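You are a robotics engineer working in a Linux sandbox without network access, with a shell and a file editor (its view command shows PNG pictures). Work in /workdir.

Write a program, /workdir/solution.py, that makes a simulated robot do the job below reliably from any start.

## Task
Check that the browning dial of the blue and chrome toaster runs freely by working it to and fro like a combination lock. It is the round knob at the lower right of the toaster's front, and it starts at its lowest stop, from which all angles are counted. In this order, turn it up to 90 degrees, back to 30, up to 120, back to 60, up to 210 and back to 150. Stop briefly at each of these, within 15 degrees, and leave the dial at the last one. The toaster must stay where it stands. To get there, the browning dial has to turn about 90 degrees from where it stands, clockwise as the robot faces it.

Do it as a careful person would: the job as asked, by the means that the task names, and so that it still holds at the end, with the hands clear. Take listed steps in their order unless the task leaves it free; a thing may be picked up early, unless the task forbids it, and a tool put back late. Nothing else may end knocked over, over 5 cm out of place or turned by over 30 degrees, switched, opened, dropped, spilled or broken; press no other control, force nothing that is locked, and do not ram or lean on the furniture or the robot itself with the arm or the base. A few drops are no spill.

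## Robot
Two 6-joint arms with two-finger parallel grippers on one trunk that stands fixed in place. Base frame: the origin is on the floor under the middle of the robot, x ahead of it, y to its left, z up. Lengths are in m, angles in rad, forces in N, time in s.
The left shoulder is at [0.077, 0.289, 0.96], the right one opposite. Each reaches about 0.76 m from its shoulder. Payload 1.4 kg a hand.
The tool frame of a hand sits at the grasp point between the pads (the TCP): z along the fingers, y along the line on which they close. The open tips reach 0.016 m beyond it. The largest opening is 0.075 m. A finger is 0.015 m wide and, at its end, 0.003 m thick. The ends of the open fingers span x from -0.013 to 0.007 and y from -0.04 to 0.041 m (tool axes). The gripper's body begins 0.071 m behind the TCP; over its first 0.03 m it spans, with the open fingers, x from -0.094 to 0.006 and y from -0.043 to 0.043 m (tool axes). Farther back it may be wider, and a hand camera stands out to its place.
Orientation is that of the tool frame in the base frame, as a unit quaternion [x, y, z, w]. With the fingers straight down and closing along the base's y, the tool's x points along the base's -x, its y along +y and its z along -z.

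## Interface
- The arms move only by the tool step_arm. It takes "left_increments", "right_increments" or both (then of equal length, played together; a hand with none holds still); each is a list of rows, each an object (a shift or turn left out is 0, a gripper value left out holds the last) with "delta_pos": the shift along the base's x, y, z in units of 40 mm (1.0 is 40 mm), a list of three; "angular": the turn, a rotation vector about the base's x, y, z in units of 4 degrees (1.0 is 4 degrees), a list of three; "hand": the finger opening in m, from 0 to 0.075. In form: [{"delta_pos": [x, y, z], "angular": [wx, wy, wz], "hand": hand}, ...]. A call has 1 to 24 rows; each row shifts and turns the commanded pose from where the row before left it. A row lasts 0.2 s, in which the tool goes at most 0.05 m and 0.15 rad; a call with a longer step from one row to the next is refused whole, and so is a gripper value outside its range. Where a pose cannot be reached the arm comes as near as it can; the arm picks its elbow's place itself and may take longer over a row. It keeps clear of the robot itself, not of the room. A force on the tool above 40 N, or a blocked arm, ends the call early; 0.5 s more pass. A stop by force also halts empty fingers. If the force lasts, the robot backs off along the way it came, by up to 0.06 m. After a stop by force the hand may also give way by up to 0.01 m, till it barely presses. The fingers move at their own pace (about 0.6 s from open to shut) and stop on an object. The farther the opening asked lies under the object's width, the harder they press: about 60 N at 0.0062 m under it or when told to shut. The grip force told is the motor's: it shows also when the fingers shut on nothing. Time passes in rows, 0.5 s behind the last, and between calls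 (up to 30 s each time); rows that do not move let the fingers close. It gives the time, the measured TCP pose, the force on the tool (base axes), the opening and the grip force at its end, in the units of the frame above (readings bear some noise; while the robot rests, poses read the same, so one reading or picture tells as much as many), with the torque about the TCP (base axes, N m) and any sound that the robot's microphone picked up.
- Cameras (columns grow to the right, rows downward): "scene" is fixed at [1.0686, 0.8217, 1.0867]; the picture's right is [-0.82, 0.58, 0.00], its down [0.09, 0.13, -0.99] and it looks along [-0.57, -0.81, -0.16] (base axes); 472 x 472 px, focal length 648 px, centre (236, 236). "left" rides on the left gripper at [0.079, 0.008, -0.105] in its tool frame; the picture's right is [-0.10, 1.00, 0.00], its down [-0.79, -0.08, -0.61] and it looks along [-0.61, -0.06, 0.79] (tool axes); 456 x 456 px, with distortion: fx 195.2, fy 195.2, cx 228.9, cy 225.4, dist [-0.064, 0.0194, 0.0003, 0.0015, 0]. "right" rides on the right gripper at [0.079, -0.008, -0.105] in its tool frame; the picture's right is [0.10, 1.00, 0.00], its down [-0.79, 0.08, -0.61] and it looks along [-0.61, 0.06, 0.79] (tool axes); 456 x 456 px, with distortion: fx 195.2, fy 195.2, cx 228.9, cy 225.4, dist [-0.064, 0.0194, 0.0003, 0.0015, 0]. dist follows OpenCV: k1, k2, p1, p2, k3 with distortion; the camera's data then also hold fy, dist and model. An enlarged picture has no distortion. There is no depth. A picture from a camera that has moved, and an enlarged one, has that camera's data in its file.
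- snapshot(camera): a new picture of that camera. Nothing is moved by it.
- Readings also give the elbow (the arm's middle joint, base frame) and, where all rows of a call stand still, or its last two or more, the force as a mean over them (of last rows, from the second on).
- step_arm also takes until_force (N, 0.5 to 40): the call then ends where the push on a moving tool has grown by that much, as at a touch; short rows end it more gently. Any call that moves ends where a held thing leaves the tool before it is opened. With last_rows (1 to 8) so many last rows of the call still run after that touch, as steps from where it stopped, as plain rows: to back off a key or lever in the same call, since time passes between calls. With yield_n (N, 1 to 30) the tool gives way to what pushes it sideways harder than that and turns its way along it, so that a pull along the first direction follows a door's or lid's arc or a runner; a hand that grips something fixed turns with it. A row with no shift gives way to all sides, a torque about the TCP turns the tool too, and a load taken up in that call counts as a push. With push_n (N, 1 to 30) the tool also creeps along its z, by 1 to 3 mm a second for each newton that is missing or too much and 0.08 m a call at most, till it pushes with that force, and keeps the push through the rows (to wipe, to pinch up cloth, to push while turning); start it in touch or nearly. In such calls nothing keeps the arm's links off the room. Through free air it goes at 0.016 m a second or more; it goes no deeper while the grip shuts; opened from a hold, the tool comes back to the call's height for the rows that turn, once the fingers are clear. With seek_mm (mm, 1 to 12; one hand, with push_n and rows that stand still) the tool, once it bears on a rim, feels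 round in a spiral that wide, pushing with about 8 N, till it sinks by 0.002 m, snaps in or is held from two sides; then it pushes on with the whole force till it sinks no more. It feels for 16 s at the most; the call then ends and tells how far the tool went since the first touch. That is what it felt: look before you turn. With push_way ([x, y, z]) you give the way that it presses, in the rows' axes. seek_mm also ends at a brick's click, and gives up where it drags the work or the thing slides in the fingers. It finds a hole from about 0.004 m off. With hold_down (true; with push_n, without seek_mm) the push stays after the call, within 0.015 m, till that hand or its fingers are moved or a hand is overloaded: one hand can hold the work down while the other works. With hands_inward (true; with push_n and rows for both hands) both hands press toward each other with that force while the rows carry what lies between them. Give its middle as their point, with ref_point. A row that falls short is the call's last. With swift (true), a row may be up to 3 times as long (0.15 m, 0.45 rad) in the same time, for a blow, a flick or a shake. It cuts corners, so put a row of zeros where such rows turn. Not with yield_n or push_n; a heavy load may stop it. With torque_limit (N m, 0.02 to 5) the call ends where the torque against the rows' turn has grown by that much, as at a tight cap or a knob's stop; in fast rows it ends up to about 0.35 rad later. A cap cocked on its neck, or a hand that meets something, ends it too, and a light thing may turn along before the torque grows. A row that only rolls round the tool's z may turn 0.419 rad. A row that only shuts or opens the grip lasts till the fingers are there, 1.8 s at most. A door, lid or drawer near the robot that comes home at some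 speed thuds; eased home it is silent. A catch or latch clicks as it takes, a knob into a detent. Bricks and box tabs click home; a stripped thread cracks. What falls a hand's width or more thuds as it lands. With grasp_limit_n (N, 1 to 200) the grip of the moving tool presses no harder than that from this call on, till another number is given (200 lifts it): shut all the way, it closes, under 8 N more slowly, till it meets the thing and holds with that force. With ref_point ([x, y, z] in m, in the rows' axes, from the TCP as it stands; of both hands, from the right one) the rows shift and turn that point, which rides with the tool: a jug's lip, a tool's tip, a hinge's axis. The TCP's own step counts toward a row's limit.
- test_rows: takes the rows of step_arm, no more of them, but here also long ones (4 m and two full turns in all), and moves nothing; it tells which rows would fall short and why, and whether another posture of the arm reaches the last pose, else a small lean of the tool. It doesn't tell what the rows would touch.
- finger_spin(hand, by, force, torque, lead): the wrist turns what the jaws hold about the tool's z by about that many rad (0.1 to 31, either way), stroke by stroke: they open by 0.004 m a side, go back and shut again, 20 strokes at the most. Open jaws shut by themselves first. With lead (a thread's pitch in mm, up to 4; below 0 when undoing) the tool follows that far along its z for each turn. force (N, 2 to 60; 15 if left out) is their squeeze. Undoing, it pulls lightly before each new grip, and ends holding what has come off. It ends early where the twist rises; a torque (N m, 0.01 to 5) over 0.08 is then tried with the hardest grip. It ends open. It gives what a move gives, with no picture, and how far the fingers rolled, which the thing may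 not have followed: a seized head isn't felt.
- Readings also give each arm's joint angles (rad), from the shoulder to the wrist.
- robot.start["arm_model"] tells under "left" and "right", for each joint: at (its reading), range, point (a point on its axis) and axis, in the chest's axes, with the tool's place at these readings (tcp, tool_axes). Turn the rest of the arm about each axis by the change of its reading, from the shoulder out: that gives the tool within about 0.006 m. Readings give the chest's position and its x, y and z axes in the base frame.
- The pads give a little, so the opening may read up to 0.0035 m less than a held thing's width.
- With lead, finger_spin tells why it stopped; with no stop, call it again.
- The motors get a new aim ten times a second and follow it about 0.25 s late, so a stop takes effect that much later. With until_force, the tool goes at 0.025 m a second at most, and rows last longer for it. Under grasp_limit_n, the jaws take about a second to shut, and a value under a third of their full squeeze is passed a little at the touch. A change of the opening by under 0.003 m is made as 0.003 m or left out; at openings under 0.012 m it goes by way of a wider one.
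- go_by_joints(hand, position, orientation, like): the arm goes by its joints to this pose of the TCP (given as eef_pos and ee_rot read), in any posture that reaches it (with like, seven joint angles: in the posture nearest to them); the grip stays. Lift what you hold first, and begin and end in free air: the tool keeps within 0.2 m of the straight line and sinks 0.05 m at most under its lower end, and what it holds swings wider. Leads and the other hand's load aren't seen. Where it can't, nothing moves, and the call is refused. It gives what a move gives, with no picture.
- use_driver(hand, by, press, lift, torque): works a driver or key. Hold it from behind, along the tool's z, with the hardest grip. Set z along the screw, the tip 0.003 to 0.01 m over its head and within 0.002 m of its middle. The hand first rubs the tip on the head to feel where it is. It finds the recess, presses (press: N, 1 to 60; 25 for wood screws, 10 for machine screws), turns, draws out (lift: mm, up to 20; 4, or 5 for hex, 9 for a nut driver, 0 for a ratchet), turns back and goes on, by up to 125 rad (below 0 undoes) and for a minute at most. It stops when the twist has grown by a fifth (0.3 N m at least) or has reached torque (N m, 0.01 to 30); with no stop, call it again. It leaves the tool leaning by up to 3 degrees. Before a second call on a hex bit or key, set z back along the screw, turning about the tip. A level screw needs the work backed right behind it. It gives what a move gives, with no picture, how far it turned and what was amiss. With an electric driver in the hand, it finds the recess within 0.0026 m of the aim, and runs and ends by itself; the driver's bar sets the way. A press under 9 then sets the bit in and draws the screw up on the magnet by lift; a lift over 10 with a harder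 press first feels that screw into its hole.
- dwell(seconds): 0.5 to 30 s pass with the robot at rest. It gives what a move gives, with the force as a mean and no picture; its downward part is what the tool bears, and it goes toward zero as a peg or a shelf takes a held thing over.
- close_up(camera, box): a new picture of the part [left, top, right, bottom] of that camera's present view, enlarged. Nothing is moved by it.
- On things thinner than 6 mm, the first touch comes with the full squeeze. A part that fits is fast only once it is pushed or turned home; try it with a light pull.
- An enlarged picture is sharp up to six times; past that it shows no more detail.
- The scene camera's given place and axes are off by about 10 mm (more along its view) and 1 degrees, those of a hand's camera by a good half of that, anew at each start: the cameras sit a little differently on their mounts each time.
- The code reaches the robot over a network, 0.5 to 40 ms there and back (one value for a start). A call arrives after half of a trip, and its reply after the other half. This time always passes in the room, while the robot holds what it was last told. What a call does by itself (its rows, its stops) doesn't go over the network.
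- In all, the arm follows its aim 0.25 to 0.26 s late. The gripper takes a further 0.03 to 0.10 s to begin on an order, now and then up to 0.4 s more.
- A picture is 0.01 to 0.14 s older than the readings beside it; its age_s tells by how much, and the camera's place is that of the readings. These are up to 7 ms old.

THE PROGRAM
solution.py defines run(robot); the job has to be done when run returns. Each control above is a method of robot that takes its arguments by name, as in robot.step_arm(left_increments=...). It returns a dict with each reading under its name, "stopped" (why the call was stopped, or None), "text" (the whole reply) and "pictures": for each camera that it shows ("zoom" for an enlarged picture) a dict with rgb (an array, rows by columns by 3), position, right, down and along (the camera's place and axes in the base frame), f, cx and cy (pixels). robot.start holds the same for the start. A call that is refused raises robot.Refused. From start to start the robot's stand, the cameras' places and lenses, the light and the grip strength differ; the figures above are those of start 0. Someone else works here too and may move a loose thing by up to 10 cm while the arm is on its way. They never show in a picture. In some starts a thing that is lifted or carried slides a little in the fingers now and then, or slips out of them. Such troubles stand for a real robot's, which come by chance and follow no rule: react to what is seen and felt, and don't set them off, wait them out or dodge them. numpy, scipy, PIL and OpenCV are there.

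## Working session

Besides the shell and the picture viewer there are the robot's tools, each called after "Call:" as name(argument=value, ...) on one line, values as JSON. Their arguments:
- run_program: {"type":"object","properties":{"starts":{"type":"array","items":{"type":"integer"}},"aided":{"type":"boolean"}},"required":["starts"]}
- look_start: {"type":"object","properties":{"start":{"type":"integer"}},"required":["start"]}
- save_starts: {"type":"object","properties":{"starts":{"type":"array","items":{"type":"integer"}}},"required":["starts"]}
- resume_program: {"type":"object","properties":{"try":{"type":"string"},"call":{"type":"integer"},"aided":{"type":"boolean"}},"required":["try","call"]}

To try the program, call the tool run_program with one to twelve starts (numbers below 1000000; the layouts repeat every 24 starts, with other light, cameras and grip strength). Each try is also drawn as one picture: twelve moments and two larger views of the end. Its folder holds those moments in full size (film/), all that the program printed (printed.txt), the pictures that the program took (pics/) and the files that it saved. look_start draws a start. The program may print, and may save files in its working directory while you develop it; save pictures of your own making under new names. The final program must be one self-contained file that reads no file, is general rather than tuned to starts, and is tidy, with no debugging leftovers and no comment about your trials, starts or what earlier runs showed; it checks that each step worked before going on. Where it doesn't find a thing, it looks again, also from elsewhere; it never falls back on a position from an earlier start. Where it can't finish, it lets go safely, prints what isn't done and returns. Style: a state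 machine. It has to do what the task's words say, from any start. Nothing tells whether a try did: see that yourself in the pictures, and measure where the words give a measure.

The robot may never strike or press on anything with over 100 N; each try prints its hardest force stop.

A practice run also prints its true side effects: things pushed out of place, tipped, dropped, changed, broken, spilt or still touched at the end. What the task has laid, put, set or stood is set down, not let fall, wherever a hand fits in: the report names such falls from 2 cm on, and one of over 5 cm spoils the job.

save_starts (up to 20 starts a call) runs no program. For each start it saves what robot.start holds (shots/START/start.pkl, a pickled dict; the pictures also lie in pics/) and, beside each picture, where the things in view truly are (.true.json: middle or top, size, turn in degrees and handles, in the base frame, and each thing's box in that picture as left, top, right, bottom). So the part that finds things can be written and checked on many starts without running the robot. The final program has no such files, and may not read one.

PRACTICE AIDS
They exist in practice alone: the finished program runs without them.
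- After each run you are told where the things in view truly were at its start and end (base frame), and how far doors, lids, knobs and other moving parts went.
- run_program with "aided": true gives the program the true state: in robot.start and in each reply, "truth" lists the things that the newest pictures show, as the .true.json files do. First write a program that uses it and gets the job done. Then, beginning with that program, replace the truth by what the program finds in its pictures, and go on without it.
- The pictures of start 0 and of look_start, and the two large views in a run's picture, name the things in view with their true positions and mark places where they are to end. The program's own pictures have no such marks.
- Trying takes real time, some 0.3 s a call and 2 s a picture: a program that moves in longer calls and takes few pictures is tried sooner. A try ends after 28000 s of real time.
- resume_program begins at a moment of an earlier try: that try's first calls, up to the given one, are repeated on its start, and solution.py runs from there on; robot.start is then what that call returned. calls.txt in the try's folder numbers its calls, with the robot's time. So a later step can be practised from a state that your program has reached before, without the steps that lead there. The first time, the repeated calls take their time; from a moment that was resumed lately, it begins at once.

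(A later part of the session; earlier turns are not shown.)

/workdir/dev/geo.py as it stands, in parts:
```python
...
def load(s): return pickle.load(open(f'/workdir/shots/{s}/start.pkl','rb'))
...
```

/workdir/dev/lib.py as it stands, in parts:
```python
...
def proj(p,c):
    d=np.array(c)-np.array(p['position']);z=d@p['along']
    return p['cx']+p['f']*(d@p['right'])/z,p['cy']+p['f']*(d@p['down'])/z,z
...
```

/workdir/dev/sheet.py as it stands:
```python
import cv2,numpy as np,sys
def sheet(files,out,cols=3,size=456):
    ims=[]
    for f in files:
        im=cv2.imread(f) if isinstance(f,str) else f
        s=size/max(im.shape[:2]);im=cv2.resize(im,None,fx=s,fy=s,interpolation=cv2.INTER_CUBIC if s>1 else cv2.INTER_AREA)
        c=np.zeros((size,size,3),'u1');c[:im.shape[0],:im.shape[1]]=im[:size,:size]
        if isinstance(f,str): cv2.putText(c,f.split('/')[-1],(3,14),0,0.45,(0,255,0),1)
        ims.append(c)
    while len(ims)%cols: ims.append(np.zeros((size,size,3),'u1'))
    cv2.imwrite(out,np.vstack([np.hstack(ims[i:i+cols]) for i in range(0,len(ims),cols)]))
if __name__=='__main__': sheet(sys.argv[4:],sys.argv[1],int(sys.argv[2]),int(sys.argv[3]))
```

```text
start 8: the program ran to its end; ended at 32 s after 34 calls; force stops 0; side effects: none; picture: runs/005_start8/film.png
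truly, at the start (base frame, m): browning dial middle [0.725, -0.009, 0.809], turned to 0.0 degrees (shut 0.0, open 250.0)
truly, at the end (base frame, m): browning dial middle [0.725, -0.009, 0.809], turned to 0.0 degrees (shut 0.0, open 250.0); frozen button middle [0.757, 0.058, 0.837], slid to -0.0 (shut 0.0, open 0.002); reheat button middle [0.757, 0.058, 0.813], slid to -0.0 (shut 0.0, open 0.002); cancel button middle [0.757, 0.058, 0.789], slid to -0.0 (shut 0.0, open 0.002); toaster lever middle [0.848, -0.013, 0.865], slid to -0.0 (shut 0.0, open 0.06); toaster middle [0.87, -0.021, 0.841], turned -110.0 degrees; topped cracker middle [0.665, 0.405, 0.762], turned -123.0 degrees; pepper shaker cap middle [0.979, 0.227, 0.864], turned -135.0 degrees; pepper shaker middle [0.979, 0.227, 0.826], turned -135.0 degrees
truly, parts that move: browning dial turns from 0 (shut) to 250 (open) degrees: 0 at the start, 0 to 0 on the way, 0 at the end; frozen button slides from 0 (shut) to 2 (open) mm: -0 at the start, -0 to -0 on the way, -0 at the end; reheat button slides from 0 (shut) to 2 (open) mm: -0 at the start, -0 to -0 on the way, -0 at the end; cancel button slides from 0 (shut) to 2 (open) mm: -0 at the start, -0 to -0 on the way, -0 at the end; toaster lever slides from 0 (shut) to 60 (open) mm: -0 at the start, -0 to -0 on the way, -0 at the end
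t 2.0 err mm [-0.4 -2.5 -2.2] deg [ 0.2  0.4 -0.1] F [6.8, -3.9, 1.6] T [0.01, 0.1, 0.05] w 0.075 q [0.476, 0.182, 0.0, 1.7, 0.581, 1.653, 0.199]
t 5.1 err mm [-27.7 -17.7   0.4] deg [ 0.4 -6.4 -7.1] F [2.4, -0.7, -1.0] T [0.03, 0.07, -0.04] w 0.075 q [0.229, 1.063, 0.0, 0.421, 1.532, 1.6, 0.44]
t 7.1 err mm [-24.6 -18.1   3.9] deg [ 0.  -7.1 -7.1] F [6.8, -1.7, 0.2] T [0.05, 0.09, -0.04] w 0.0399 q [0.229, 1.089, 0.0, 0.353, 1.56, 1.597, 0.44]
t 9.0 err mm [-25.6 -17.9   4.1] deg [-0.  -7.4 -7. ] F [-4.2, 0.2, -2.7] T [0.03, -0.04, -0.03] w 0.0201 q [0.229, 1.049, 0.0, 0.433, 1.518, 1.599, 0.442]
t 12.4 err mm [-26.2 -13.1   3.3] deg [ 0.9 -7.4 -5.8] F [-1.2, 1.2, -1.8] T [-0.03, 0.03, 0.02] w 0.075 q [0.438, 0.567, 0.0, 1.684, -0.08, 1.6, 0.04]
t 15.5 err mm [-23.6 -15.   13.3] deg [ 4.8 -9.2  1.7] F [-4.4, 2.8, 2.5] T [0.09, 0.11, -0.05] w 0.0399 q [0.485, 0.815, 0.0, 1.82, -0.942, 1.74, 0.745]
t 16.6 err mm [-23.6 -18.9  19.9] deg [  4.2 -10.3   1.9] F [-7.0, 2.8, 4.2] T [-0.03, -0.04, 0.09] w 0.0399 q [0.482, 1.084, 0.0, 1.529, -0.939, 1.738, 0.745]
t 19.4 err mm [-23.9 -18.4  16.9] deg [ 5.8 -6.9  6.6] F [-3.5, -0.2, 3.3] T [0.09, 0.06, 0.02] w 0.0399 q [0.426, 1.155, 0.0, 1.518, -0.991, 1.609, 1.431]
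t 21.5 err mm [-21.7 -17.6   5.5] deg [ 5.9 -6.6  6.4] F [5.8, -2.5, -3.5] T [0.06, 0.0, -0.05] w 0.0399 q [0.428, 0.915, 0.0, 1.813, -1.038, 1.609, 1.431]
t 26.1 err mm [-23.5 -16.8  11.5] deg [ 3.  -4.4 -9.6] F [-1.8, 2.5, -0.1] T [-0.1, -0.06, -0.05] w 0.0399 q [0.564, 0.801, 0.0, 1.754, -0.763, 1.658, -0.831]
t 27.2 err mm [-22.5 -21.1  19.3] deg [ 2.7 -5.  -9.3] F [-8.5, 4.2, 4.6] T [-0.07, -0.03, 0.04] w 0.0399 q [0.553, 1.063, 0.0, 1.461, -0.742, 1.653, -0.833]
t 30.1 err mm [-22.1 -17.2  16.3] deg [ 5.5  2.7 -9. ] F [-5.8, 5.8, 4.0] T [0.02, 0.16, -0.07] w 0.0399 q [0.625, 1.164, 0.0, 1.374, -0.712, 1.906, -1.571]
t 32.3 err mm [-21.7 -19.1   7.5] deg [ 6.2  3.1 -9.2] F [5.7, -3.5, -3.7] T [0.0, -0.04, -0.09] w 0.0399 q [0.653, 0.916, 0.0, 1.67, -0.749, 1.932, -1.571]

start 9: the program ran to its end; ended at 34 s after 34 calls; force stops 0; side effects: none; picture: runs/005_start9/film.png
truly, at the start (base frame, m): browning dial middle [0.69, -0.044, 0.809], turned to 0.0 degrees (shut 0.0, open 250.0); peanut butter dollop middle [0.576, 0.406, 0.768]; topped cracker middle [0.575, 0.406, 0.762], turned -147.0 degrees; peanut butter dollop middle [0.629, 0.369, 0.769]; topped cracker middle [0.63, 0.369, 0.762], turned -123.0 degrees; frozen button middle [0.722, 0.023, 0.837], slid to -0.0 (shut 0.0, open 0.002); reheat button middle [0.722, 0.023, 0.813], slid to -0.0 (shut 0.0, open 0.002); cancel button middle [0.722, 0.023, 0.789], slid to -0.0 (shut 0.0, open 0.002)
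truly, at the end (base frame, m): browning dial middle [0.69, -0.044, 0.809], turned to 0.0 degrees (shut 0.0, open 250.0); frozen button middle [0.722, 0.023, 0.837], slid to -0.0 (shut 0.0, open 0.002); reheat button middle [0.722, 0.023, 0.813], slid to -0.0 (shut 0.0, open 0.002); cancel button middle [0.722, 0.023, 0.789], slid to -0.0 (shut 0.0, open 0.002); toaster lever middle [0.812, -0.049, 0.865], slid to -0.0 (shut 0.0, open 0.06); toaster middle [0.834, -0.057, 0.841], turned -110.0 degrees; peanut butter dollop middle [0.629, 0.369, 0.769]; topped cracker middle [0.63, 0.369, 0.762], turned -123.0 degrees; pepper shaker cap middle [0.944, 0.192, 0.864], turned -135.0 degrees; pepper shaker middle [0.944, 0.192, 0.826], turned -135.0 degrees; vinegar cruet cap middle [0.988, 0.15, 0.864], turned -135.0 degrees; vinegar cruet middle [0.988, 0.15, 0.826], turned -135.0 degrees
truly, parts that move: browning dial turns from 0 (shut) to 250 (open) degrees: 0 at the start, 0 to 0 on the way, 0 at the end; frozen button slides from 0 (shut) to 2 (open) mm: -0 at the start, -0 to -0 on the way, -0 at the end; reheat button slides from 0 (shut) to 2 (open) mm: -0 at the start, -0 to -0 on the way, -0 at the end; cancel button slides from 0 (shut) to 2 (open) mm: -0 at the start, -0 to -0 on the way, -0 at the end; toaster lever slides from 0 (shut) to 60 (open) mm: -0 at the start, -0 to -0 on the way, -0 at the end; grind button slides from 0 (shut) to 2 (open) mm: -0 at the start, -0 to -0 on the way, -0 at the end
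t 2.0 err mm [ 0.   0.4 -2.7] deg [0.  0.8 0.3] F [-0.5, 0.5, -1.6] T [-0.04, 0.01, 0.06] w 0.075 q [0.468, 0.18, 0.0, 1.702, 0.585, 1.649, 0.201]
t 5.5 err mm [-9.8 -6.8  7.1] deg [-0.  -4.9 -4.2] F [5.2, -1.1, 1.3] T [0.07, 0.08, -0.08] w 0.075 q [0.278, 1.004, 0.0, 0.51, 1.529, 1.599, 0.539]
t 7.5 err mm [-10.1  -7.1   4.2] deg [-0.1 -4.6 -4.1] F [1.1, 0.1, -1.2] T [0.03, 0.01, -0.02] w 0.04 q [0.278, 1.007, 0.0, 0.517, 1.524, 1.597, 0.541]
t 9.5 err mm [-9.7 -7.1  4.1] deg [-0.  -4.7 -4.2] F [2.5, -1.5, 1.1] T [-0.03, 0.02, -0.04] w 0.02 q [0.278, 1.005, 0.0, 0.518, 1.522, 1.597, 0.541]
t 13.1 err mm [-9.4 -4.5  0.1] deg [ 0.2 -4.  -3.2] F [6.9, -4.1, -0.8] T [0.03, 0.12, 0.09] w 0.075 q [0.508, 0.574, 0.0, 1.648, 0.0, 1.672, 0.136]
t 16.3 err mm [-9.5 -4.6  9.9] deg [ 2.4 -5.6  0.8] F [-0.3, 1.7, 3.1] T [0.12, 0.09, -0.04] w 0.04 q [0.541, 0.791, 0.0, 1.84, -0.887, 1.77, 0.819]
t 17.4 err mm [-10.9  -7.8  12.4] deg [ 2.1 -6.   1. ] F [-6.5, 2.8, 2.7] T [0.0, -0.04, 0.07] w 0.04 q [0.532, 1.056, 0.0, 1.566, -0.89, 1.765, 0.819]
t 20.2 err mm [-9.7 -7.2  8.3] deg [ 3.4 -3.8  3.9] F [-4.6, 2.1, 3.4] T [0.11, 0.02, 0.05] w 0.04 q [0.468, 1.148, 0.0, 1.552, -0.984, 1.597, 1.491]
t 22.4 err mm [-7.9 -4.9 -1.9] deg [ 3.7 -3.2  3.9] F [4.6, -1.0, -2.5] T [0.06, 0.03, -0.04] w 0.04 q [0.473, 0.906, 0.0, 1.845, -1.025, 1.6, 1.491]
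t 27.1 err mm [-9.7 -4.4  9.8] deg [ 1.3 -2.7 -5.2] F [-5.1, 4.4, 1.7] T [-0.04, -0.06, 0.04] w 0.04 q [0.648, 0.794, 0.0, 1.751, -0.731, 1.803, -0.754]
t 28.3 err mm [-9.8 -6.6 13.2] deg [ 1.1 -3.2 -5.1] F [-5.7, 4.2, 2.8] T [-0.06, 0.03, 0.03] w 0.04 q [0.625, 1.058, 0.0, 1.475, -0.731, 1.785, -0.759]
t 31.4 err mm [-8.1 -4.9  9.8] deg [ 2.8  1.5 -5.1] F [1.7, -0.1, -1.2] T [0.04, 0.07, -0.04] w 0.04 q [0.7, 1.204, 0.0, 1.34, -0.74, 2.039, -1.508]
t 33.6 err mm [-8.2 -5.6 -1.6] deg [ 3.8  2.2 -5.4] F [6.2, -5.0, -4.5] T [0.11, 0.11, -0.06] w 0.04 q [0.731, 0.956, 0.0, 1.648, -0.778, 2.068, -1.506]

start 13: the program ran to its end; ended at 33 s after 34 calls; force stops 0; side effects: none; picture: runs/005_start13/film.png
truly, at the start (base frame, m): browning dial middle [0.76, 0.027, 0.809], turned to 0.0 degrees (shut 0.0, open 250.0)
truly, at the end (base frame, m): browning dial middle [0.76, 0.027, 0.809], turned to 0.0 degrees (shut 0.0, open 250.0); frozen button middle [0.792, 0.094, 0.837], slid to -0.0 (shut 0.0, open 0.002); reheat button middle [0.792, 0.094, 0.813], slid to -0.0 (shut 0.0, open 0.002); cancel button middle [0.792, 0.094, 0.789], slid to -0.0 (shut 0.0, open 0.002); toaster lever middle [0.883, 0.022, 0.865], slid to -0.0 (shut 0.0, open 0.06); toaster middle [0.905, 0.014, 0.841], turned -110.0 degrees; peanut butter dollop middle [0.7, 0.439, 0.769]; topped cracker middle [0.7, 0.44, 0.762], turned -123.0 degrees
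truly, parts that move: browning dial turns from 0 (shut) to 250 (open) degrees: 0 at the start, 0 to 0 on the way, 0 at the end; frozen button slides from 0 (shut) to 2 (open) mm: -0 at the start, -0 to -0 on the way, -0 at the end; reheat button slides from 0 (shut) to 2 (open) mm: -0 at the start, -0 to -0 on the way, -0 at the end; cancel button slides from 0 (shut) to 2 (open) mm: -0 at the start, -0 to -0 on the way, -0 at the end; toaster lever slides from 0 (shut) to 60 (open) mm: -0 at the start, -0 to -0 on the way, -0 at the end
t 2.2 err mm [-1.2 -2.  -2.7] deg [ 0.2  0.4 -0.1] F [6.4, -3.5, 2.3] T [0.06, 0.1, -0.02] w 0.0749 q [0.478, 0.178, 0.0, 1.705, 0.579, 1.655, 0.202]
t 5.0 err mm [-45.2 -36.5  21.7] deg [ -0.3 -11.7  -9.9] F [-2.1, 0.4, -0.5] T [0.05, 0.04, -0.05] w 0.0749 q [0.19, 1.077, 0.0, 0.3, 1.546, 1.59, 0.351]
t 7.1 err mm [-43.8 -36.9  14.7] deg [ -0.5 -11.1  -9.9] F [2.2, -0.3, -0.5] T [0.06, 0.07, 0.0] w 0.04 q [0.19, 1.08, 0.0, 0.323, 1.527, 1.587, 0.353]
t 9.1 err mm [-43.1 -37.   12.8] deg [ -0.5 -11.1  -9.8] F [3.5, -0.6, 0.5] T [0.02, 0.04, -0.04] w 0.0198 q [0.19, 1.077, 0.0, 0.339, 1.515, 1.587, 0.354]
t 12.6 err mm [-41.  -34.6  16.2] deg [  0.7 -12.1  -8.5] F [-1.7, 1.8, 0.5] T [0.0, -0.03, -0.03] w 0.0749 q [0.386, 0.569, 0.0, 1.684, -0.161, 1.529, -0.038]
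t 15.9 err mm [-43.8 -33.8  17.6] deg [  6.5 -13.4   2.6] F [-4.9, 3.9, 2.5] T [0.1, 0.11, -0.04] w 0.04 q [0.449, 0.846, 0.0, 1.805, -1.018, 1.724, 0.682]
t 17.0 err mm [-42.7 -36.8  26. ] deg [  5.8 -14.5   2.7] F [-8.7, 3.0, 4.6] T [-0.03, -0.04, 0.04] w 0.04 q [0.445, 1.114, 0.0, 1.501, -1.005, 1.721, 0.686]
t 19.8 err mm [-42.9 -37.9  22.4] deg [ 7.7 -9.9  9.2] F [-2.6, 0.3, 0.1] T [0.05, -0.04, 0.04] w 0.04 q [0.4, 1.171, 0.0, 1.484, -1.011, 1.632, 1.379]
t 22.1 err mm [-41.8 -36.1  10.9] deg [ 8.1 -9.1  9.1] F [5.5, -3.1, -2.7] T [0.0, 0.01, -0.01] w 0.04 q [0.4, 0.923, 0.0, 1.789, -1.054, 1.632, 1.379]
t 26.6 err mm [-42.9 -33.1   8.8] deg [  4.5  -5.4 -12.9] F [-0.3, 1.3, -1.9] T [-0.07, 0.02, -0.1] w 0.04 q [0.496, 0.815, 0.0, 1.749, -0.777, 1.541, -0.89]
t 27.8 err mm [-43.  -37.2  24.6] deg [  4.   -6.6 -12.8] F [-9.1, 3.1, 3.6] T [-0.03, -0.03, 0.03] w 0.04 q [0.49, 1.059, 0.0, 1.468, -0.761, 1.539, -0.892]
t 30.8 err mm [-41.3 -34.1  23.3] deg [  7.6   3.5 -12.7] F [-5.2, 4.3, 2.0] T [-0.05, 0.02, -0.05] w 0.04 q [0.562, 1.129, 0.0, 1.396, -0.682, 1.789, -1.628]
t 33.1 err mm [-39.9 -35.3  11.5] deg [  8.4   4.6 -12.9] F [6.4, -3.9, -4.2] T [0.02, -0.04, -0.06] w 0.04 q [0.583, 0.885, 0.0, 1.679, -0.698, 1.808, -1.627]

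start 20: the program ran to its end; ended at 33 s after 34 calls; force stops 0; side effects: none; picture: runs/005_start20/film.png
truly, at the start (base frame, m): browning dial middle [0.725, -0.009, 0.809], turned to 0.0 degrees (shut 0.0, open 250.0); peanut butter dollop middle [0.611, 0.441, 0.768]; topped cracker middle [0.61, 0.441, 0.762], turned -147.0 degrees; peanut butter dollop middle [0.664, 0.404, 0.769]; topped cracker middle [0.665, 0.405, 0.762], turned -123.0 degrees; frozen button middle [0.757, 0.058, 0.837], slid to -0.0 (shut 0.0, open 0.002); reheat button middle [0.757, 0.058, 0.813], slid to -0.0 (shut 0.0, open 0.002); cancel button middle [0.757, 0.058, 0.789], slid to -0.0 (shut 0.0, open 0.002)
truly, at the end (base frame, m): browning dial middle [0.725, -0.009, 0.809], turned to 0.0 degrees (shut 0.0, open 250.0); frozen button middle [0.757, 0.058, 0.837], slid to -0.0 (shut 0.0, open 0.002); reheat button middle [0.757, 0.058, 0.813], slid to -0.0 (shut 0.0, open 0.002); cancel button middle [0.757, 0.058, 0.789], slid to -0.0 (shut 0.0, open 0.002); toaster lever middle [0.848, -0.013, 0.865], slid to -0.0 (shut 0.0, open 0.06); toaster middle [0.87, -0.021, 0.841], turned -110.0 degrees; peanut butter dollop middle [0.664, 0.404, 0.769]; topped cracker middle [0.665, 0.405, 0.762], turned -123.0 degrees; pepper shaker cap middle [0.979, 0.227, 0.864], turned -135.0 degrees; pepper shaker middle [0.979, 0.227, 0.826], turned -135.0 degrees; toaster cord middle [0.853, -0.348, 0.767]
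truly, parts that move: browning dial turns from 0 (shut) to 250 (open) degrees: 0 at the start, 0 to 0 on the way, 0 at the end; frozen button slides from 0 (shut) to 2 (open) mm: -0 at the start, -0 to -0 on the way, -0 at the end; reheat button slides from 0 (shut) to 2 (open) mm: -0 at the start, -0 to -0 on the way, -0 at the end; cancel button slides from 0 (shut) to 2 (open) mm: -0 at the start, -0 to -0 on the way, -0 at the end; toaster lever slides from 0 (shut) to 60 (open) mm: -0 at the start, -0 to -0 on the way, -0 at the end
t 2.0 err mm [-0.5  0.8 -3. ] deg [-0.1  1.   0.3] F [1.4, 0.2, -1.5] T [-0.06, 0.02, -0.02] w 0.0749 q [0.466, 0.18, 0.0, 1.703, 0.585, 1.644, 0.202]
t 5.2 err mm [ -5.7 -22.2  22. ] deg [ -0.9 -13.9  -7.2] F [-2.8, 0.7, -2.2] T [-0.06, -0.52, -0.03] w 0.0749 q [0.229, 1.021, 0.0, 0.415, 1.449, 1.6, 0.435]
t 7.2 err mm [ -4.3 -23.   12.8] deg [ -0.9 -13.   -7.1] F [3.4, -1.4, -0.6] T [-0.02, -0.49, -0.03] w 0.0402 q [0.229, 1.049, 0.0, 0.4, 1.45, 1.599, 0.436]
t 9.2 err mm [ -4.6 -23.5  12.7] deg [ -1.  -13.1  -7.1] F [-1.0, 0.0, -1.6] T [-0.08, -0.51, 0.0] w 0.0199 q [0.229, 1.047, 0.0, 0.403, 1.449, 1.595, 0.436]
t 12.6 err mm [-23.4 -18.5   7.8] deg [ 0.4 -8.2 -5.9] F [0.6, -0.4, -0.5] T [-0.01, 0.09, -0.01] w 0.0749 q [0.445, 0.571, 0.0, 1.67, -0.089, 1.604, 0.042]
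t 15.8 err mm [-26.5 -17.   13.4] deg [ 4.9 -9.8  1.8] F [-3.1, 2.7, 1.7] T [0.08, 0.09, -0.08] w 0.0402 q [0.494, 0.815, 0.0, 1.831, -0.96, 1.751, 0.742]
t 17.0 err mm [-24.9 -21.1  21.5] deg [  4.1 -11.1   2.1] F [-7.2, 2.8, 3.1] T [-0.01, -0.11, 0.03] w 0.0402 q [0.487, 1.084, 0.0, 1.534, -0.96, 1.747, 0.742]
t 19.9 err mm [-24.2 -20.7  16.4] deg [ 5.8 -7.1  7. ] F [-6.2, 2.2, 4.9] T [0.07, 0.09, 0.02] w 0.0402 q [0.433, 1.157, 0.0, 1.517, -0.993, 1.623, 1.429]
t 22.1 err mm [-22.6 -19.4   5.8] deg [ 6.2 -6.5  6.9] F [5.8, -2.0, -4.4] T [0.07, 0.03, -0.01] w 0.0402 q [0.435, 0.913, 0.0, 1.813, -1.033, 1.623, 1.429]
t 26.8 err mm [-24.4 -17.6   8.9] deg [ 2.8 -4.3 -9.7] F [-2.2, 1.9, -3.0] T [-0.16, -0.07, 0.04] w 0.0402 q [0.565, 0.805, 0.0, 1.758, -0.768, 1.656, -0.829]
t 27.9 err mm [-25.3 -21.7  19.5] deg [ 2.7 -5.3 -9.5] F [-9.3, 3.8, 3.6] T [-0.05, 0.03, 0.11] w 0.0402 q [0.555, 1.058, 0.0, 1.477, -0.759, 1.653, -0.834]
t 30.9 err mm [-23.3 -17.7  16.8] deg [ 5.6  2.7 -9.2] F [-7.7, 4.6, 3.1] T [-0.13, 0.01, 0.04] w 0.0402 q [0.627, 1.162, 0.0, 1.379, -0.716, 1.906, -1.573]
t 33.2 err mm [-23. -19.   6.] deg [ 6.5  3.4 -9.4] F [5.7, -3.7, -2.0] T [0.01, 0.05, -0.07] w 0.0402 q [0.653, 0.913, 0.0, 1.676, -0.744, 1.929, -1.573]

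start 22: the program ran to its end; ended at 33 s after 34 calls; force stops 0; side effects: none; picture: runs/005_start22/film.png
truly, at the start (base frame, m): browning dial middle [0.725, -0.009, 0.809], turned to 0.0 degrees (shut 0.0, open 250.0)
truly, at the end (base frame, m): browning dial middle [0.725, -0.009, 0.809], turned to 0.0 degrees (shut 0.0, open 250.0); frozen button middle [0.757, 0.058, 0.837], slid to -0.0 (shut 0.0, open 0.002); reheat button middle [0.757, 0.058, 0.813], slid to -0.0 (shut 0.0, open 0.002); cancel button middle [0.757, 0.058, 0.789], slid to -0.0 (shut 0.0, open 0.002); toaster lever middle [0.848, -0.013, 0.865], slid to -0.0 (shut 0.0, open 0.06); toaster middle [0.87, -0.021, 0.841], turned -110.0 degrees; peanut butter dollop middle [0.664, 0.404, 0.769]; topped cracker middle [0.665, 0.405, 0.762], turned -123.0 degrees; pepper shaker cap middle [0.979, 0.227, 0.864], turned -135.0 degrees; pepper shaker middle [0.979, 0.227, 0.826], turned -135.0 degrees; toaster cord middle [0.853, -0.348, 0.767]; vinegar cruet cap middle [1.023, 0.186, 0.864], turned -135.0 degrees
truly, parts that move: browning dial turns from 0 (shut) to 250 (open) degrees: 0 at the start, 0 to 0 on the way, 0 at the end; frozen button slides from 0 (shut) to 2 (open) mm: -0 at the start, -0 to -0 on the way, -0 at the end; reheat button slides from 0 (shut) to 2 (open) mm: -0 at the start, -0 to -0 on the way, -0 at the end; cancel button slides from 0 (shut) to 2 (open) mm: -0 at the start, -0 to -0 on the way, -0 at the end; toaster lever slides from 0 (shut) to 60 (open) mm: -0 at the start, -0 to -0 on the way, -0 at the end; grind button slides from 0 (shut) to 2 (open) mm: -0 at the start, -0 to -0 on the way, -0 at the end
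t 2.0 err mm [-0.6 -0.8 -1.5] deg [-0.1  0.4  0.1] F [3.9, -3.8, 2.4] T [0.0, 0.08, 0.03] w 0.075 q [0.473, 0.175, 0.0, 1.707, 0.576, 1.651, 0.202]
t 5.0 err mm [-12.4 -20.6  25. ] deg [ -0.9 -12.8  -7.2] F [-11.0, 3.4, -3.5] T [-0.01, -0.4, -0.03] w 0.075 q [0.227, 1.004, 0.0, 0.433, 1.466, 1.597, 0.435]
t 7.0 err mm [ -5.9 -22.2  18.1] deg [ -1.  -13.2  -7.1] F [-5.3, 1.0, -1.8] T [-0.11, -0.57, -0.04] w 0.04 q [0.227, 1.038, 0.0, 0.396, 1.459, 1.595, 0.435]
t 9.0 err mm [ -6.4 -22.3  10.7] deg [ -1.  -12.4  -7. ] F [2.7, -0.7, -0.9] T [-0.1, -0.51, 0.01] w 0.0199 q [0.227, 1.056, 0.0, 0.393, 1.463, 1.595, 0.438]
t 12.4 err mm [-20.2 -15.2   7.9] deg [ 0.5 -8.1 -5.6] F [8.3, -3.5, -0.4] T [0.05, 0.11, 0.05] w 0.0745 q [0.435, 0.578, 0.0, 1.656, -0.079, 1.597, 0.04]
t 15.7 err mm [-24.4 -16.2  12.7] deg [ 4.5 -9.4  2. ] F [-5.0, 3.2, 2.6] T [0.12, 0.02, -0.06] w 0.0394 q [0.49, 0.819, 0.0, 1.824, -0.953, 1.749, 0.75]
t 16.8 err mm [-22.9 -20.6  18.6] deg [  3.8 -10.5   2.2] F [-6.6, 3.2, 3.3] T [-0.01, -0.04, 0.04] w 0.0394 q [0.483, 1.093, 0.0, 1.522, -0.948, 1.745, 0.749]
t 19.6 err mm [-23.1 -18.9  14.2] deg [ 5.6 -6.7  6.5] F [-5.1, 2.0, 3.7] T [0.11, 0.04, 0.03] w 0.0394 q [0.426, 1.164, 0.0, 1.51, -0.993, 1.606, 1.433]
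t 21.8 err mm [-21.8 -17.5   7.5] deg [ 5.7 -6.6  6.5] F [5.2, -2.5, -2.5] T [0.02, 0.06, -0.02] w 0.0394 q [0.428, 0.911, 0.0, 1.813, -1.038, 1.607, 1.433]
t 26.3 err mm [-24.1 -15.8   8.9] deg [ 3.  -4.4 -9.2] F [-3.2, 3.2, 0.1] T [-0.09, 0.01, -0.03] w 0.0394 q [0.564, 0.805, 0.0, 1.759, -0.771, 1.665, -0.829]
t 27.5 err mm [-22.6 -19.7  18.2] deg [ 2.6 -5.2 -9.1] F [-6.6, 2.3, 2.5] T [-0.08, -0.07, 0.02] w 0.0394 q [0.552, 1.066, 0.0, 1.466, -0.756, 1.655, -0.831]
t 30.5 err mm [-22.5 -15.7  16.6] deg [ 5.5  2.6 -8.8] F [-3.5, 3.5, 2.4] T [-0.09, 0.0, -0.04] w 0.0394 q [0.625, 1.162, 0.0, 1.379, -0.716, 1.909, -1.571]
t 32.7 err mm [-20.9 -15.5   5.5] deg [ 6.1  3.2 -9. ] F [5.3, -3.2, -2.9] T [0.01, 0.02, -0.03] w 0.0394 q [0.648, 0.916, 0.0, 1.676, -0.752, 1.929, -1.569]

start 23: the program ran to its end; ended at 32 s after 34 calls; force stops 0; side effects: none; picture: runs/005_start23/film.png
truly, at the start (base frame, m): browning dial middle [0.725, -0.009, 0.809], turned to 0.0 degrees (shut 0.0, open 250.0)
truly, at the end (base frame, m): browning dial middle [0.725, -0.009, 0.809], turned to 0.0 degrees (shut 0.0, open 250.0); frozen button middle [0.757, 0.058, 0.837], slid to -0.0 (shut 0.0, open 0.002); reheat button middle [0.757, 0.058, 0.813], slid to -0.0 (shut 0.0, open 0.002); cancel button middle [0.757, 0.058, 0.789], slid to -0.0 (shut 0.0, open 0.002); toaster lever middle [0.848, -0.013, 0.865], slid to -0.0 (shut 0.0, open 0.06); toaster middle [0.87, -0.021, 0.841], turned -110.0 degrees; peanut butter dollop middle [0.664, 0.404, 0.769]; topped cracker middle [0.665, 0.405, 0.762], turned -123.0 degrees; pepper shaker cap middle [0.979, 0.227, 0.864], turned -135.0 degrees; pepper shaker middle [0.979, 0.227, 0.826], turned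 -135.0 degrees; toaster cord middle [0.853, -0.348, 0.767]; vinegar cruet middle [1.023, 0.186, 0.826], turned -135.0 degrees
truly, parts that move: browning dial turns from 0 (shut) to 250 (open) degrees: 0 at the start, 0 to 0 on the way, 0 at the end; frozen button slides from 0 (shut) to 2 (open) mm: -0 at the start, -0 to -0 on the way, -0 at the end; reheat button slides from 0 (shut) to 2 (open) mm: -0 at the start, -0 to -0 on the way, -0 at the end; cancel button slides from 0 (shut) to 2 (open) mm: -0 at the start, -0 to -0 on the way, -0 at the end; toaster lever slides from 0 (shut) to 60 (open) mm: -0 at the start, -0 to -0 on the way, -0 at the end
t 2.0 err mm [-1.  -0.7 -2.3] deg [ 0.1  0.5 -0.1] F [5.8, -3.6, 3.2] T [0.06, 0.04, 0.1] w 0.0751 q [0.473, 0.176, 0.0, 1.707, 0.579, 1.651, 0.199]
t 5.0 err mm [-12.7 -24.3  23.3] deg [ -1.  -12.7  -7.6] F [-5.8, 1.9, -0.8] T [-0.01, -0.35, -0.05] w 0.0751 q [0.234, 1.014, 0.0, 0.422, 1.47, 1.597, 0.435]
t 6.9 err mm [ -6.8 -25.1  17.4] deg [ -1.  -13.2  -7.5] F [-4.9, 0.6, -2.7] T [-0.09, -0.51, -0.03] w 0.0401 q [0.234, 1.044, 0.0, 0.387, 1.464, 1.597, 0.436]
t 8.8 err mm [ -4.4 -26.1  19.2] deg [ -1.3 -13.8  -7.3] F [-5.1, 1.1, -1.4] T [-0.1, -0.58, -0.05] w 0.0201 q [0.232, 1.047, 0.0, 0.375, 1.463, 1.593, 0.438]
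t 12.2 err mm [-22.6 -17.6   9.5] deg [ 0.6 -8.4 -6. ] F [4.6, -1.1, 0.2] T [0.01, 0.1, 0.06] w 0.0751 q [0.442, 0.569, 0.0, 1.667, -0.084, 1.599, 0.037]
t 15.3 err mm [-24.5 -15.7  14.9] deg [  4.9 -10.    1.9] F [-4.7, 2.3, 3.5] T [0.15, 0.12, -0.05] w 0.0401 q [0.49, 0.817, 0.0, 1.826, -0.962, 1.749, 0.738]
t 16.5 err mm [-24.6 -18.8  21.7] deg [  4.2 -11.2   2.2] F [-7.4, 3.2, 3.9] T [-0.01, -0.09, 0.03] w 0.0401 q [0.483, 1.084, 0.0, 1.539, -0.967, 1.745, 0.738]
t 19.2 err mm [-24.8 -20.2  16.7] deg [ 6.1 -7.1  6.8] F [-4.6, 1.3, 3.7] T [0.14, 0.07, 0.02] w 0.0401 q [0.431, 1.154, 0.0, 1.52, -0.993, 1.618, 1.426]
t 21.4 err mm [-22.5 -18.4   6. ] deg [ 6.  -6.8  6.7] F [5.6, -2.0, -2.5] T [0.07, 0.04, -0.02] w 0.0401 q [0.433, 0.915, 0.0, 1.815, -1.045, 1.62, 1.428]
t 25.9 err mm [-24.3 -16.8   9.9] deg [ 3.2 -4.3 -9.6] F [-4.1, 2.3, -0.1] T [-0.16, -0.06, -0.04] w 0.0401 q [0.565, 0.803, 0.0, 1.756, -0.763, 1.662, -0.833]
t 27.0 err mm [-25.4 -19.7  20.6] deg [ 2.8 -5.2 -9.5] F [-7.4, 3.9, 2.4] T [-0.1, 0.03, 0.01] w 0.0401 q [0.553, 1.051, 0.0, 1.484, -0.756, 1.649, -0.836]
t 30.0 err mm [-22.7 -15.9  18. ] deg [ 5.4  2.9 -8.9] F [-6.8, 6.5, 4.7] T [-0.04, 0.05, -0.03] w 0.0401 q [0.623, 1.155, 0.0, 1.382, -0.709, 1.906, -1.567]
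t 32.1 err mm [-22.  -17.9   5.4] deg [ 6.1  3.6 -9.1] F [5.9, -5.0, -2.7] T [0.02, 0.02, -0.03] w 0.0401 q [0.653, 0.915, 0.0, 1.672, -0.74, 1.932, -1.566]
```

```bash
cd /workdir && cat > dev/data.py <<'E'
import pickle,glob,numpy as np,cv2
STARTS=[0,1,2,5,6,7,8,9,13,20,22,23]
def log(s,run='005'):
    return dict(pickle.load(open(f'/workdir/runs/{run}_start{s}/log.pkl','rb')))
def pic(r): return list(r['pictures'].values())[0]
def bgr(r): return cv2.cvtColor(pic(r)['rgb'],cv2.COLOR_RGB2BGR)
E
python3 -c "
import sys;sys.path.insert(0,'dev')
from data import *
from sheet import sheet
ims=[]
for s in (0,1,6,8,13,23):
    l=log(s);ims+=[bgr(l[k]) for k in ('surveyz','fing40','mid','work-50','work-90','work45','work90')]
sheet(ims,'dev/a.png',7,280)
"
```

```text
(no output)
```

View /workdir/dev/a.png

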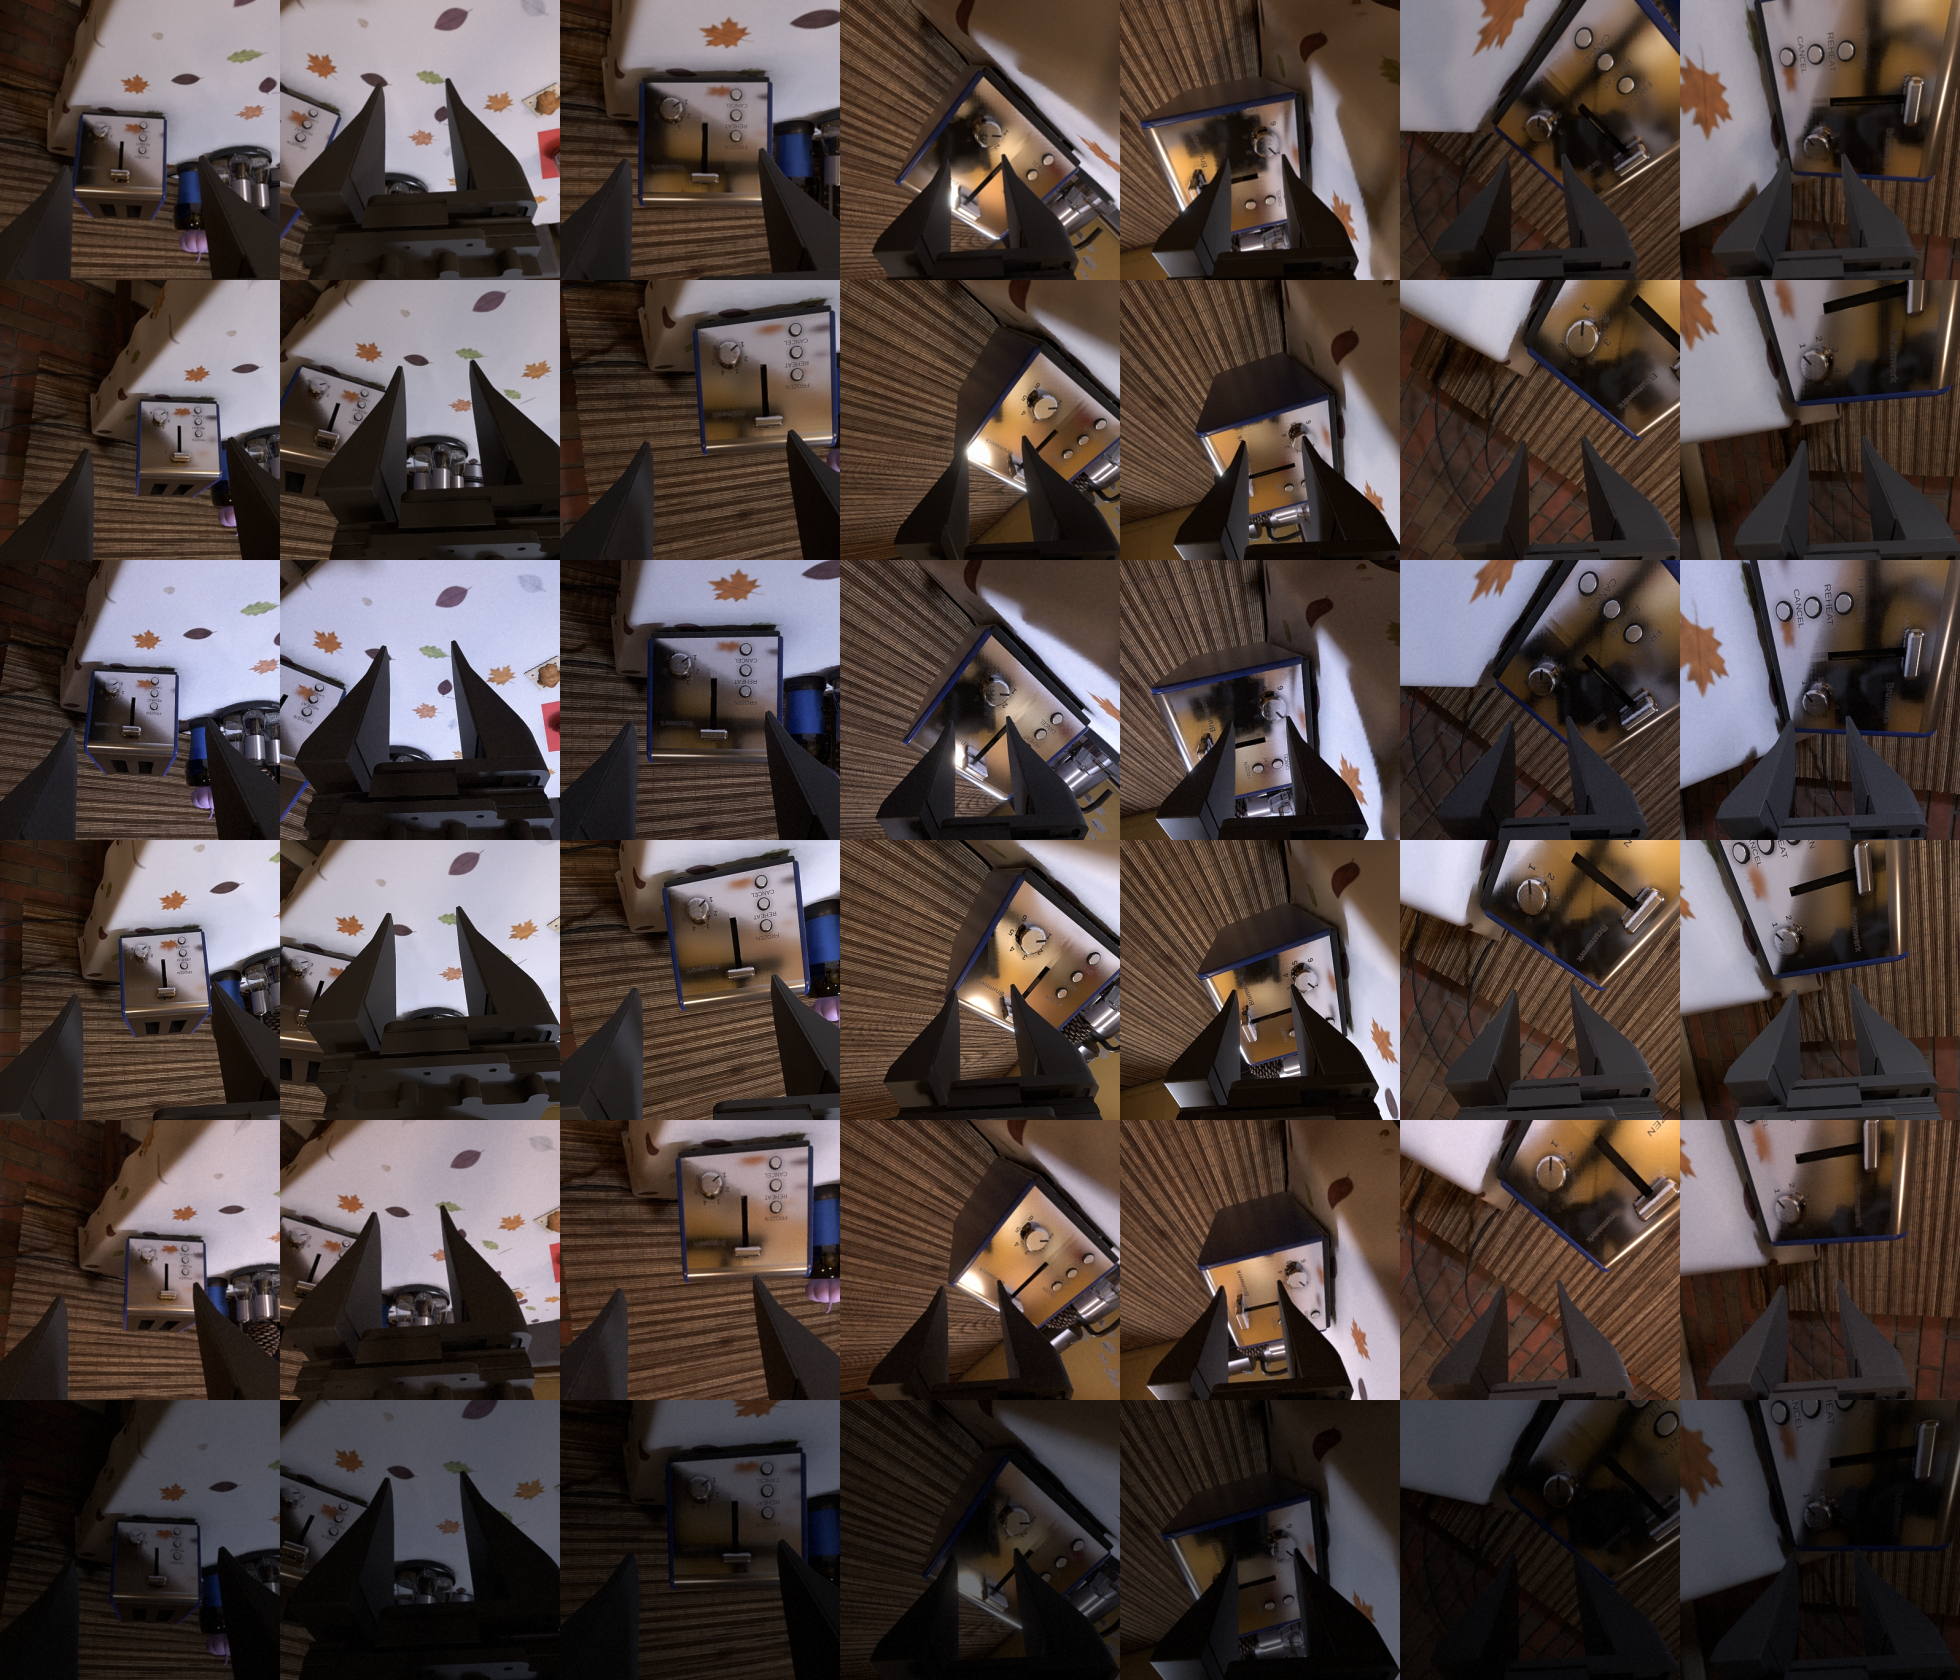

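```bash
cd /workdir && python3 -c "
import sys;sys.path.insert(0,'dev')
from data import *
im=bgr(log(13)['mid']).astype('f4');im=(255*(im/255)**0.7).astype('u1')
x0,y0=180,10
im=cv2.resize(im[y0:y0+270,x0:x0+270],None,fx=4,fy=4,interpolation=cv2.INTER_CUBIC)
for k in range(0,270,20):
    cv2.putText(im,str(x0+k),(k*4,12),0,0.4,(0,255,0));cv2.line(im,(k*4+2,14),(k*4+2,22),(0,255,0))
    cv2.putText(im,str(y0+k),(0,k*4),0,0.4,(0,255,0));cv2.line(im,(14,k*4+2),(30,k*4+2),(0,255,0))
cv2.imwrite('dev/a.png',im)
"
```

```text
(no output)
```

View /workdir/dev/a.png

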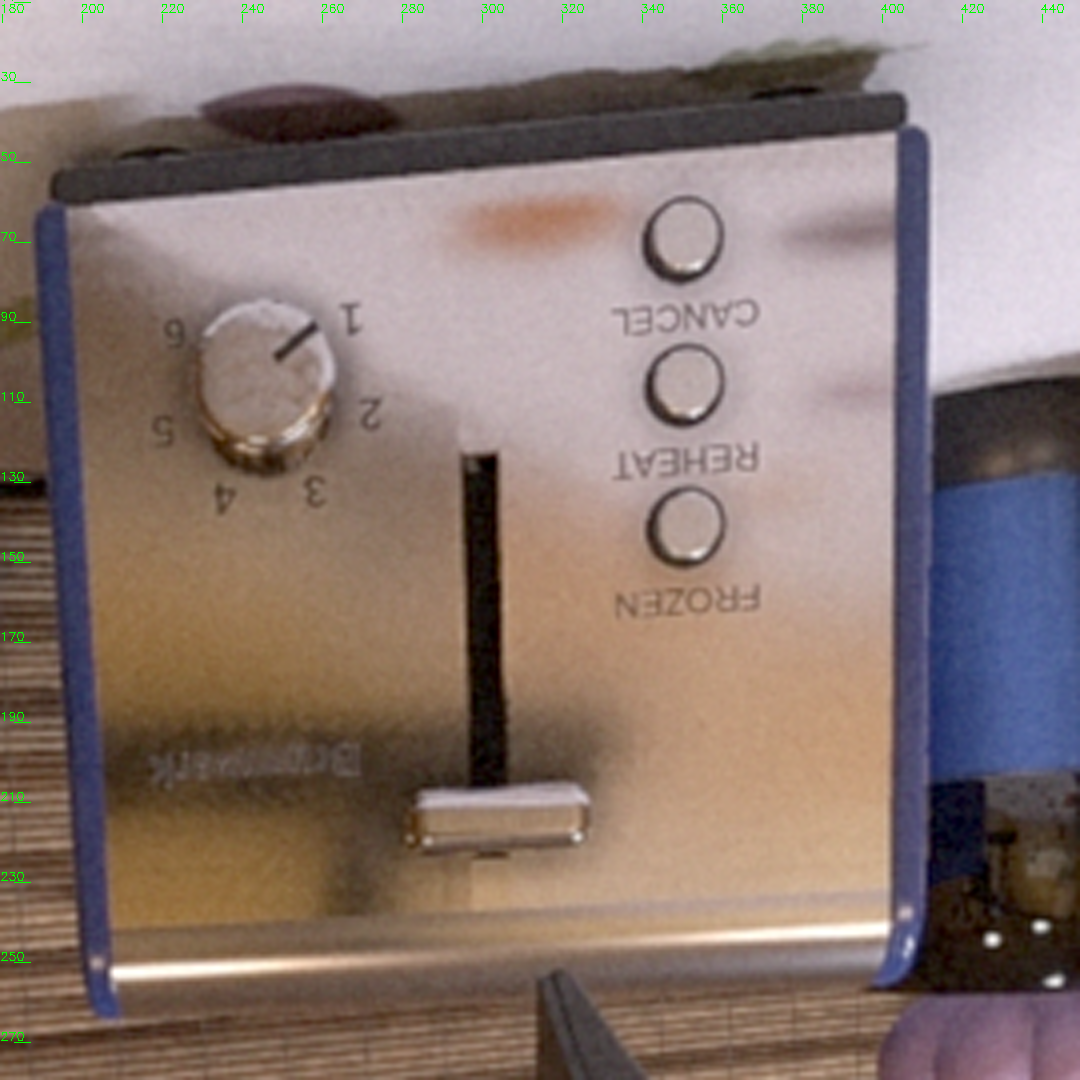

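```bash
cd /workdir && cat > dev/t2.py <<'E'
import sys;sys.path.insert(0,'dev')
from data import *
from scipy.optimize import least_squares
from scipy.spatial.transform import Rotation as Rot
np.set_printoptions(precision=4,suppress=True)
p=pic(log(13)['mid'])
px=np.array([(66,207),(897,130),(461,455),(498,452),(684,238),(685,385),(686,527),(351,318),(370,414),(315,491),(226,498),(162,432),(175,333)])/4-0.375+[180,10]
lines={0:[(104,900)],1:[(890,880)],2:[(470,780)],3:[(507,775)]}
def model(m):
    h,v0,sw,sv,rd=m
    an=np.radians(-125+50*np.arange(6))
    return np.array([(-.038+h,v0,0),(-.038-h,v0,0),(-.038+sw,sv,0),(-.038-sw,sv,0),(-.074,-.02,.001),(-.074,.004,.001),(-.074,.028,.001)]+[(rd*np.sin(a),rd*np.cos(a),0) for a in an])
def pr(x,P):
    Q=Rot.from_rotvec(x[:3]).apply(P)+x[3:6];return Q[:,:2]/Q[:,2:]*p['f']+[p['cx'],p['cy']]
def f(x):
    P=model(x[6:11]);r=[(pr(x,P)-px).ravel()]
    for i in range(4):
        r.append(pr(x,(P[i]+[0,x[11+i],0])[None])[0]-(np.array(lines[i][0])/4-0.375+[180,10]))
    return np.concatenate(r)
a=np.array([.9397,-.342,0]);up=np.array([0,0,1.]);Rw=np.c_[np.cross(a,up),up,-a];Rc=np.array([p['right'],p['down'],p['along']])
x0=np.r_[Rot.from_matrix(Rc@Rw).as_rotvec(),Rc@(np.array([.767,.024,.809])-p['position']),.08,-.036,.0035,.016,.02,.12,.12,.05,.05]
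s=least_squares(f,x0);print(x0[:6],s.x,np.abs(s.fun).max())
x=s.x
U,V=np.meshgrid(np.arange(-.135,.06,.0002),np.arange(.125,-.055,-.0002))
q=pr(x,np.c_[U.ravel(),V.ravel(),0*U.ravel()]).reshape(*U.shape,2).astype('f4')
im=cv2.remap((255*(bgr(log(13)['mid'])/255)**.7).astype('u1'),q[...,0],q[...,1],cv2.INTER_CUBIC)
for u in range(-130,60,10): X=int((u+135)*5);cv2.line(im,(X,0),(X,12),(0,255,0));cv2.putText(im,str(u),(X-10,24),0,.35,(0,255,0))
for v in range(-50,125,10): Y=int((125-v)*5);cv2.line(im,(0,Y),(12,Y),(0,255,0));cv2.putText(im,str(v),(14,Y+4),0,.35,(0,255,0))
cv2.imwrite('dev/a.png',im)
E
python3 dev/t2.py
```

```text
[-0.1323 -2.9832 -0.2126  0.0242 -0.1354  0.2954] [-0.0657 -3.0433 -0.2316  0.0107 -0.1377  0.3089  0.0723 -0.0345  0.0033
  0.0131  0.0195  0.1233  0.1268  0.0573  0.0567] 0.5709618576643436
```

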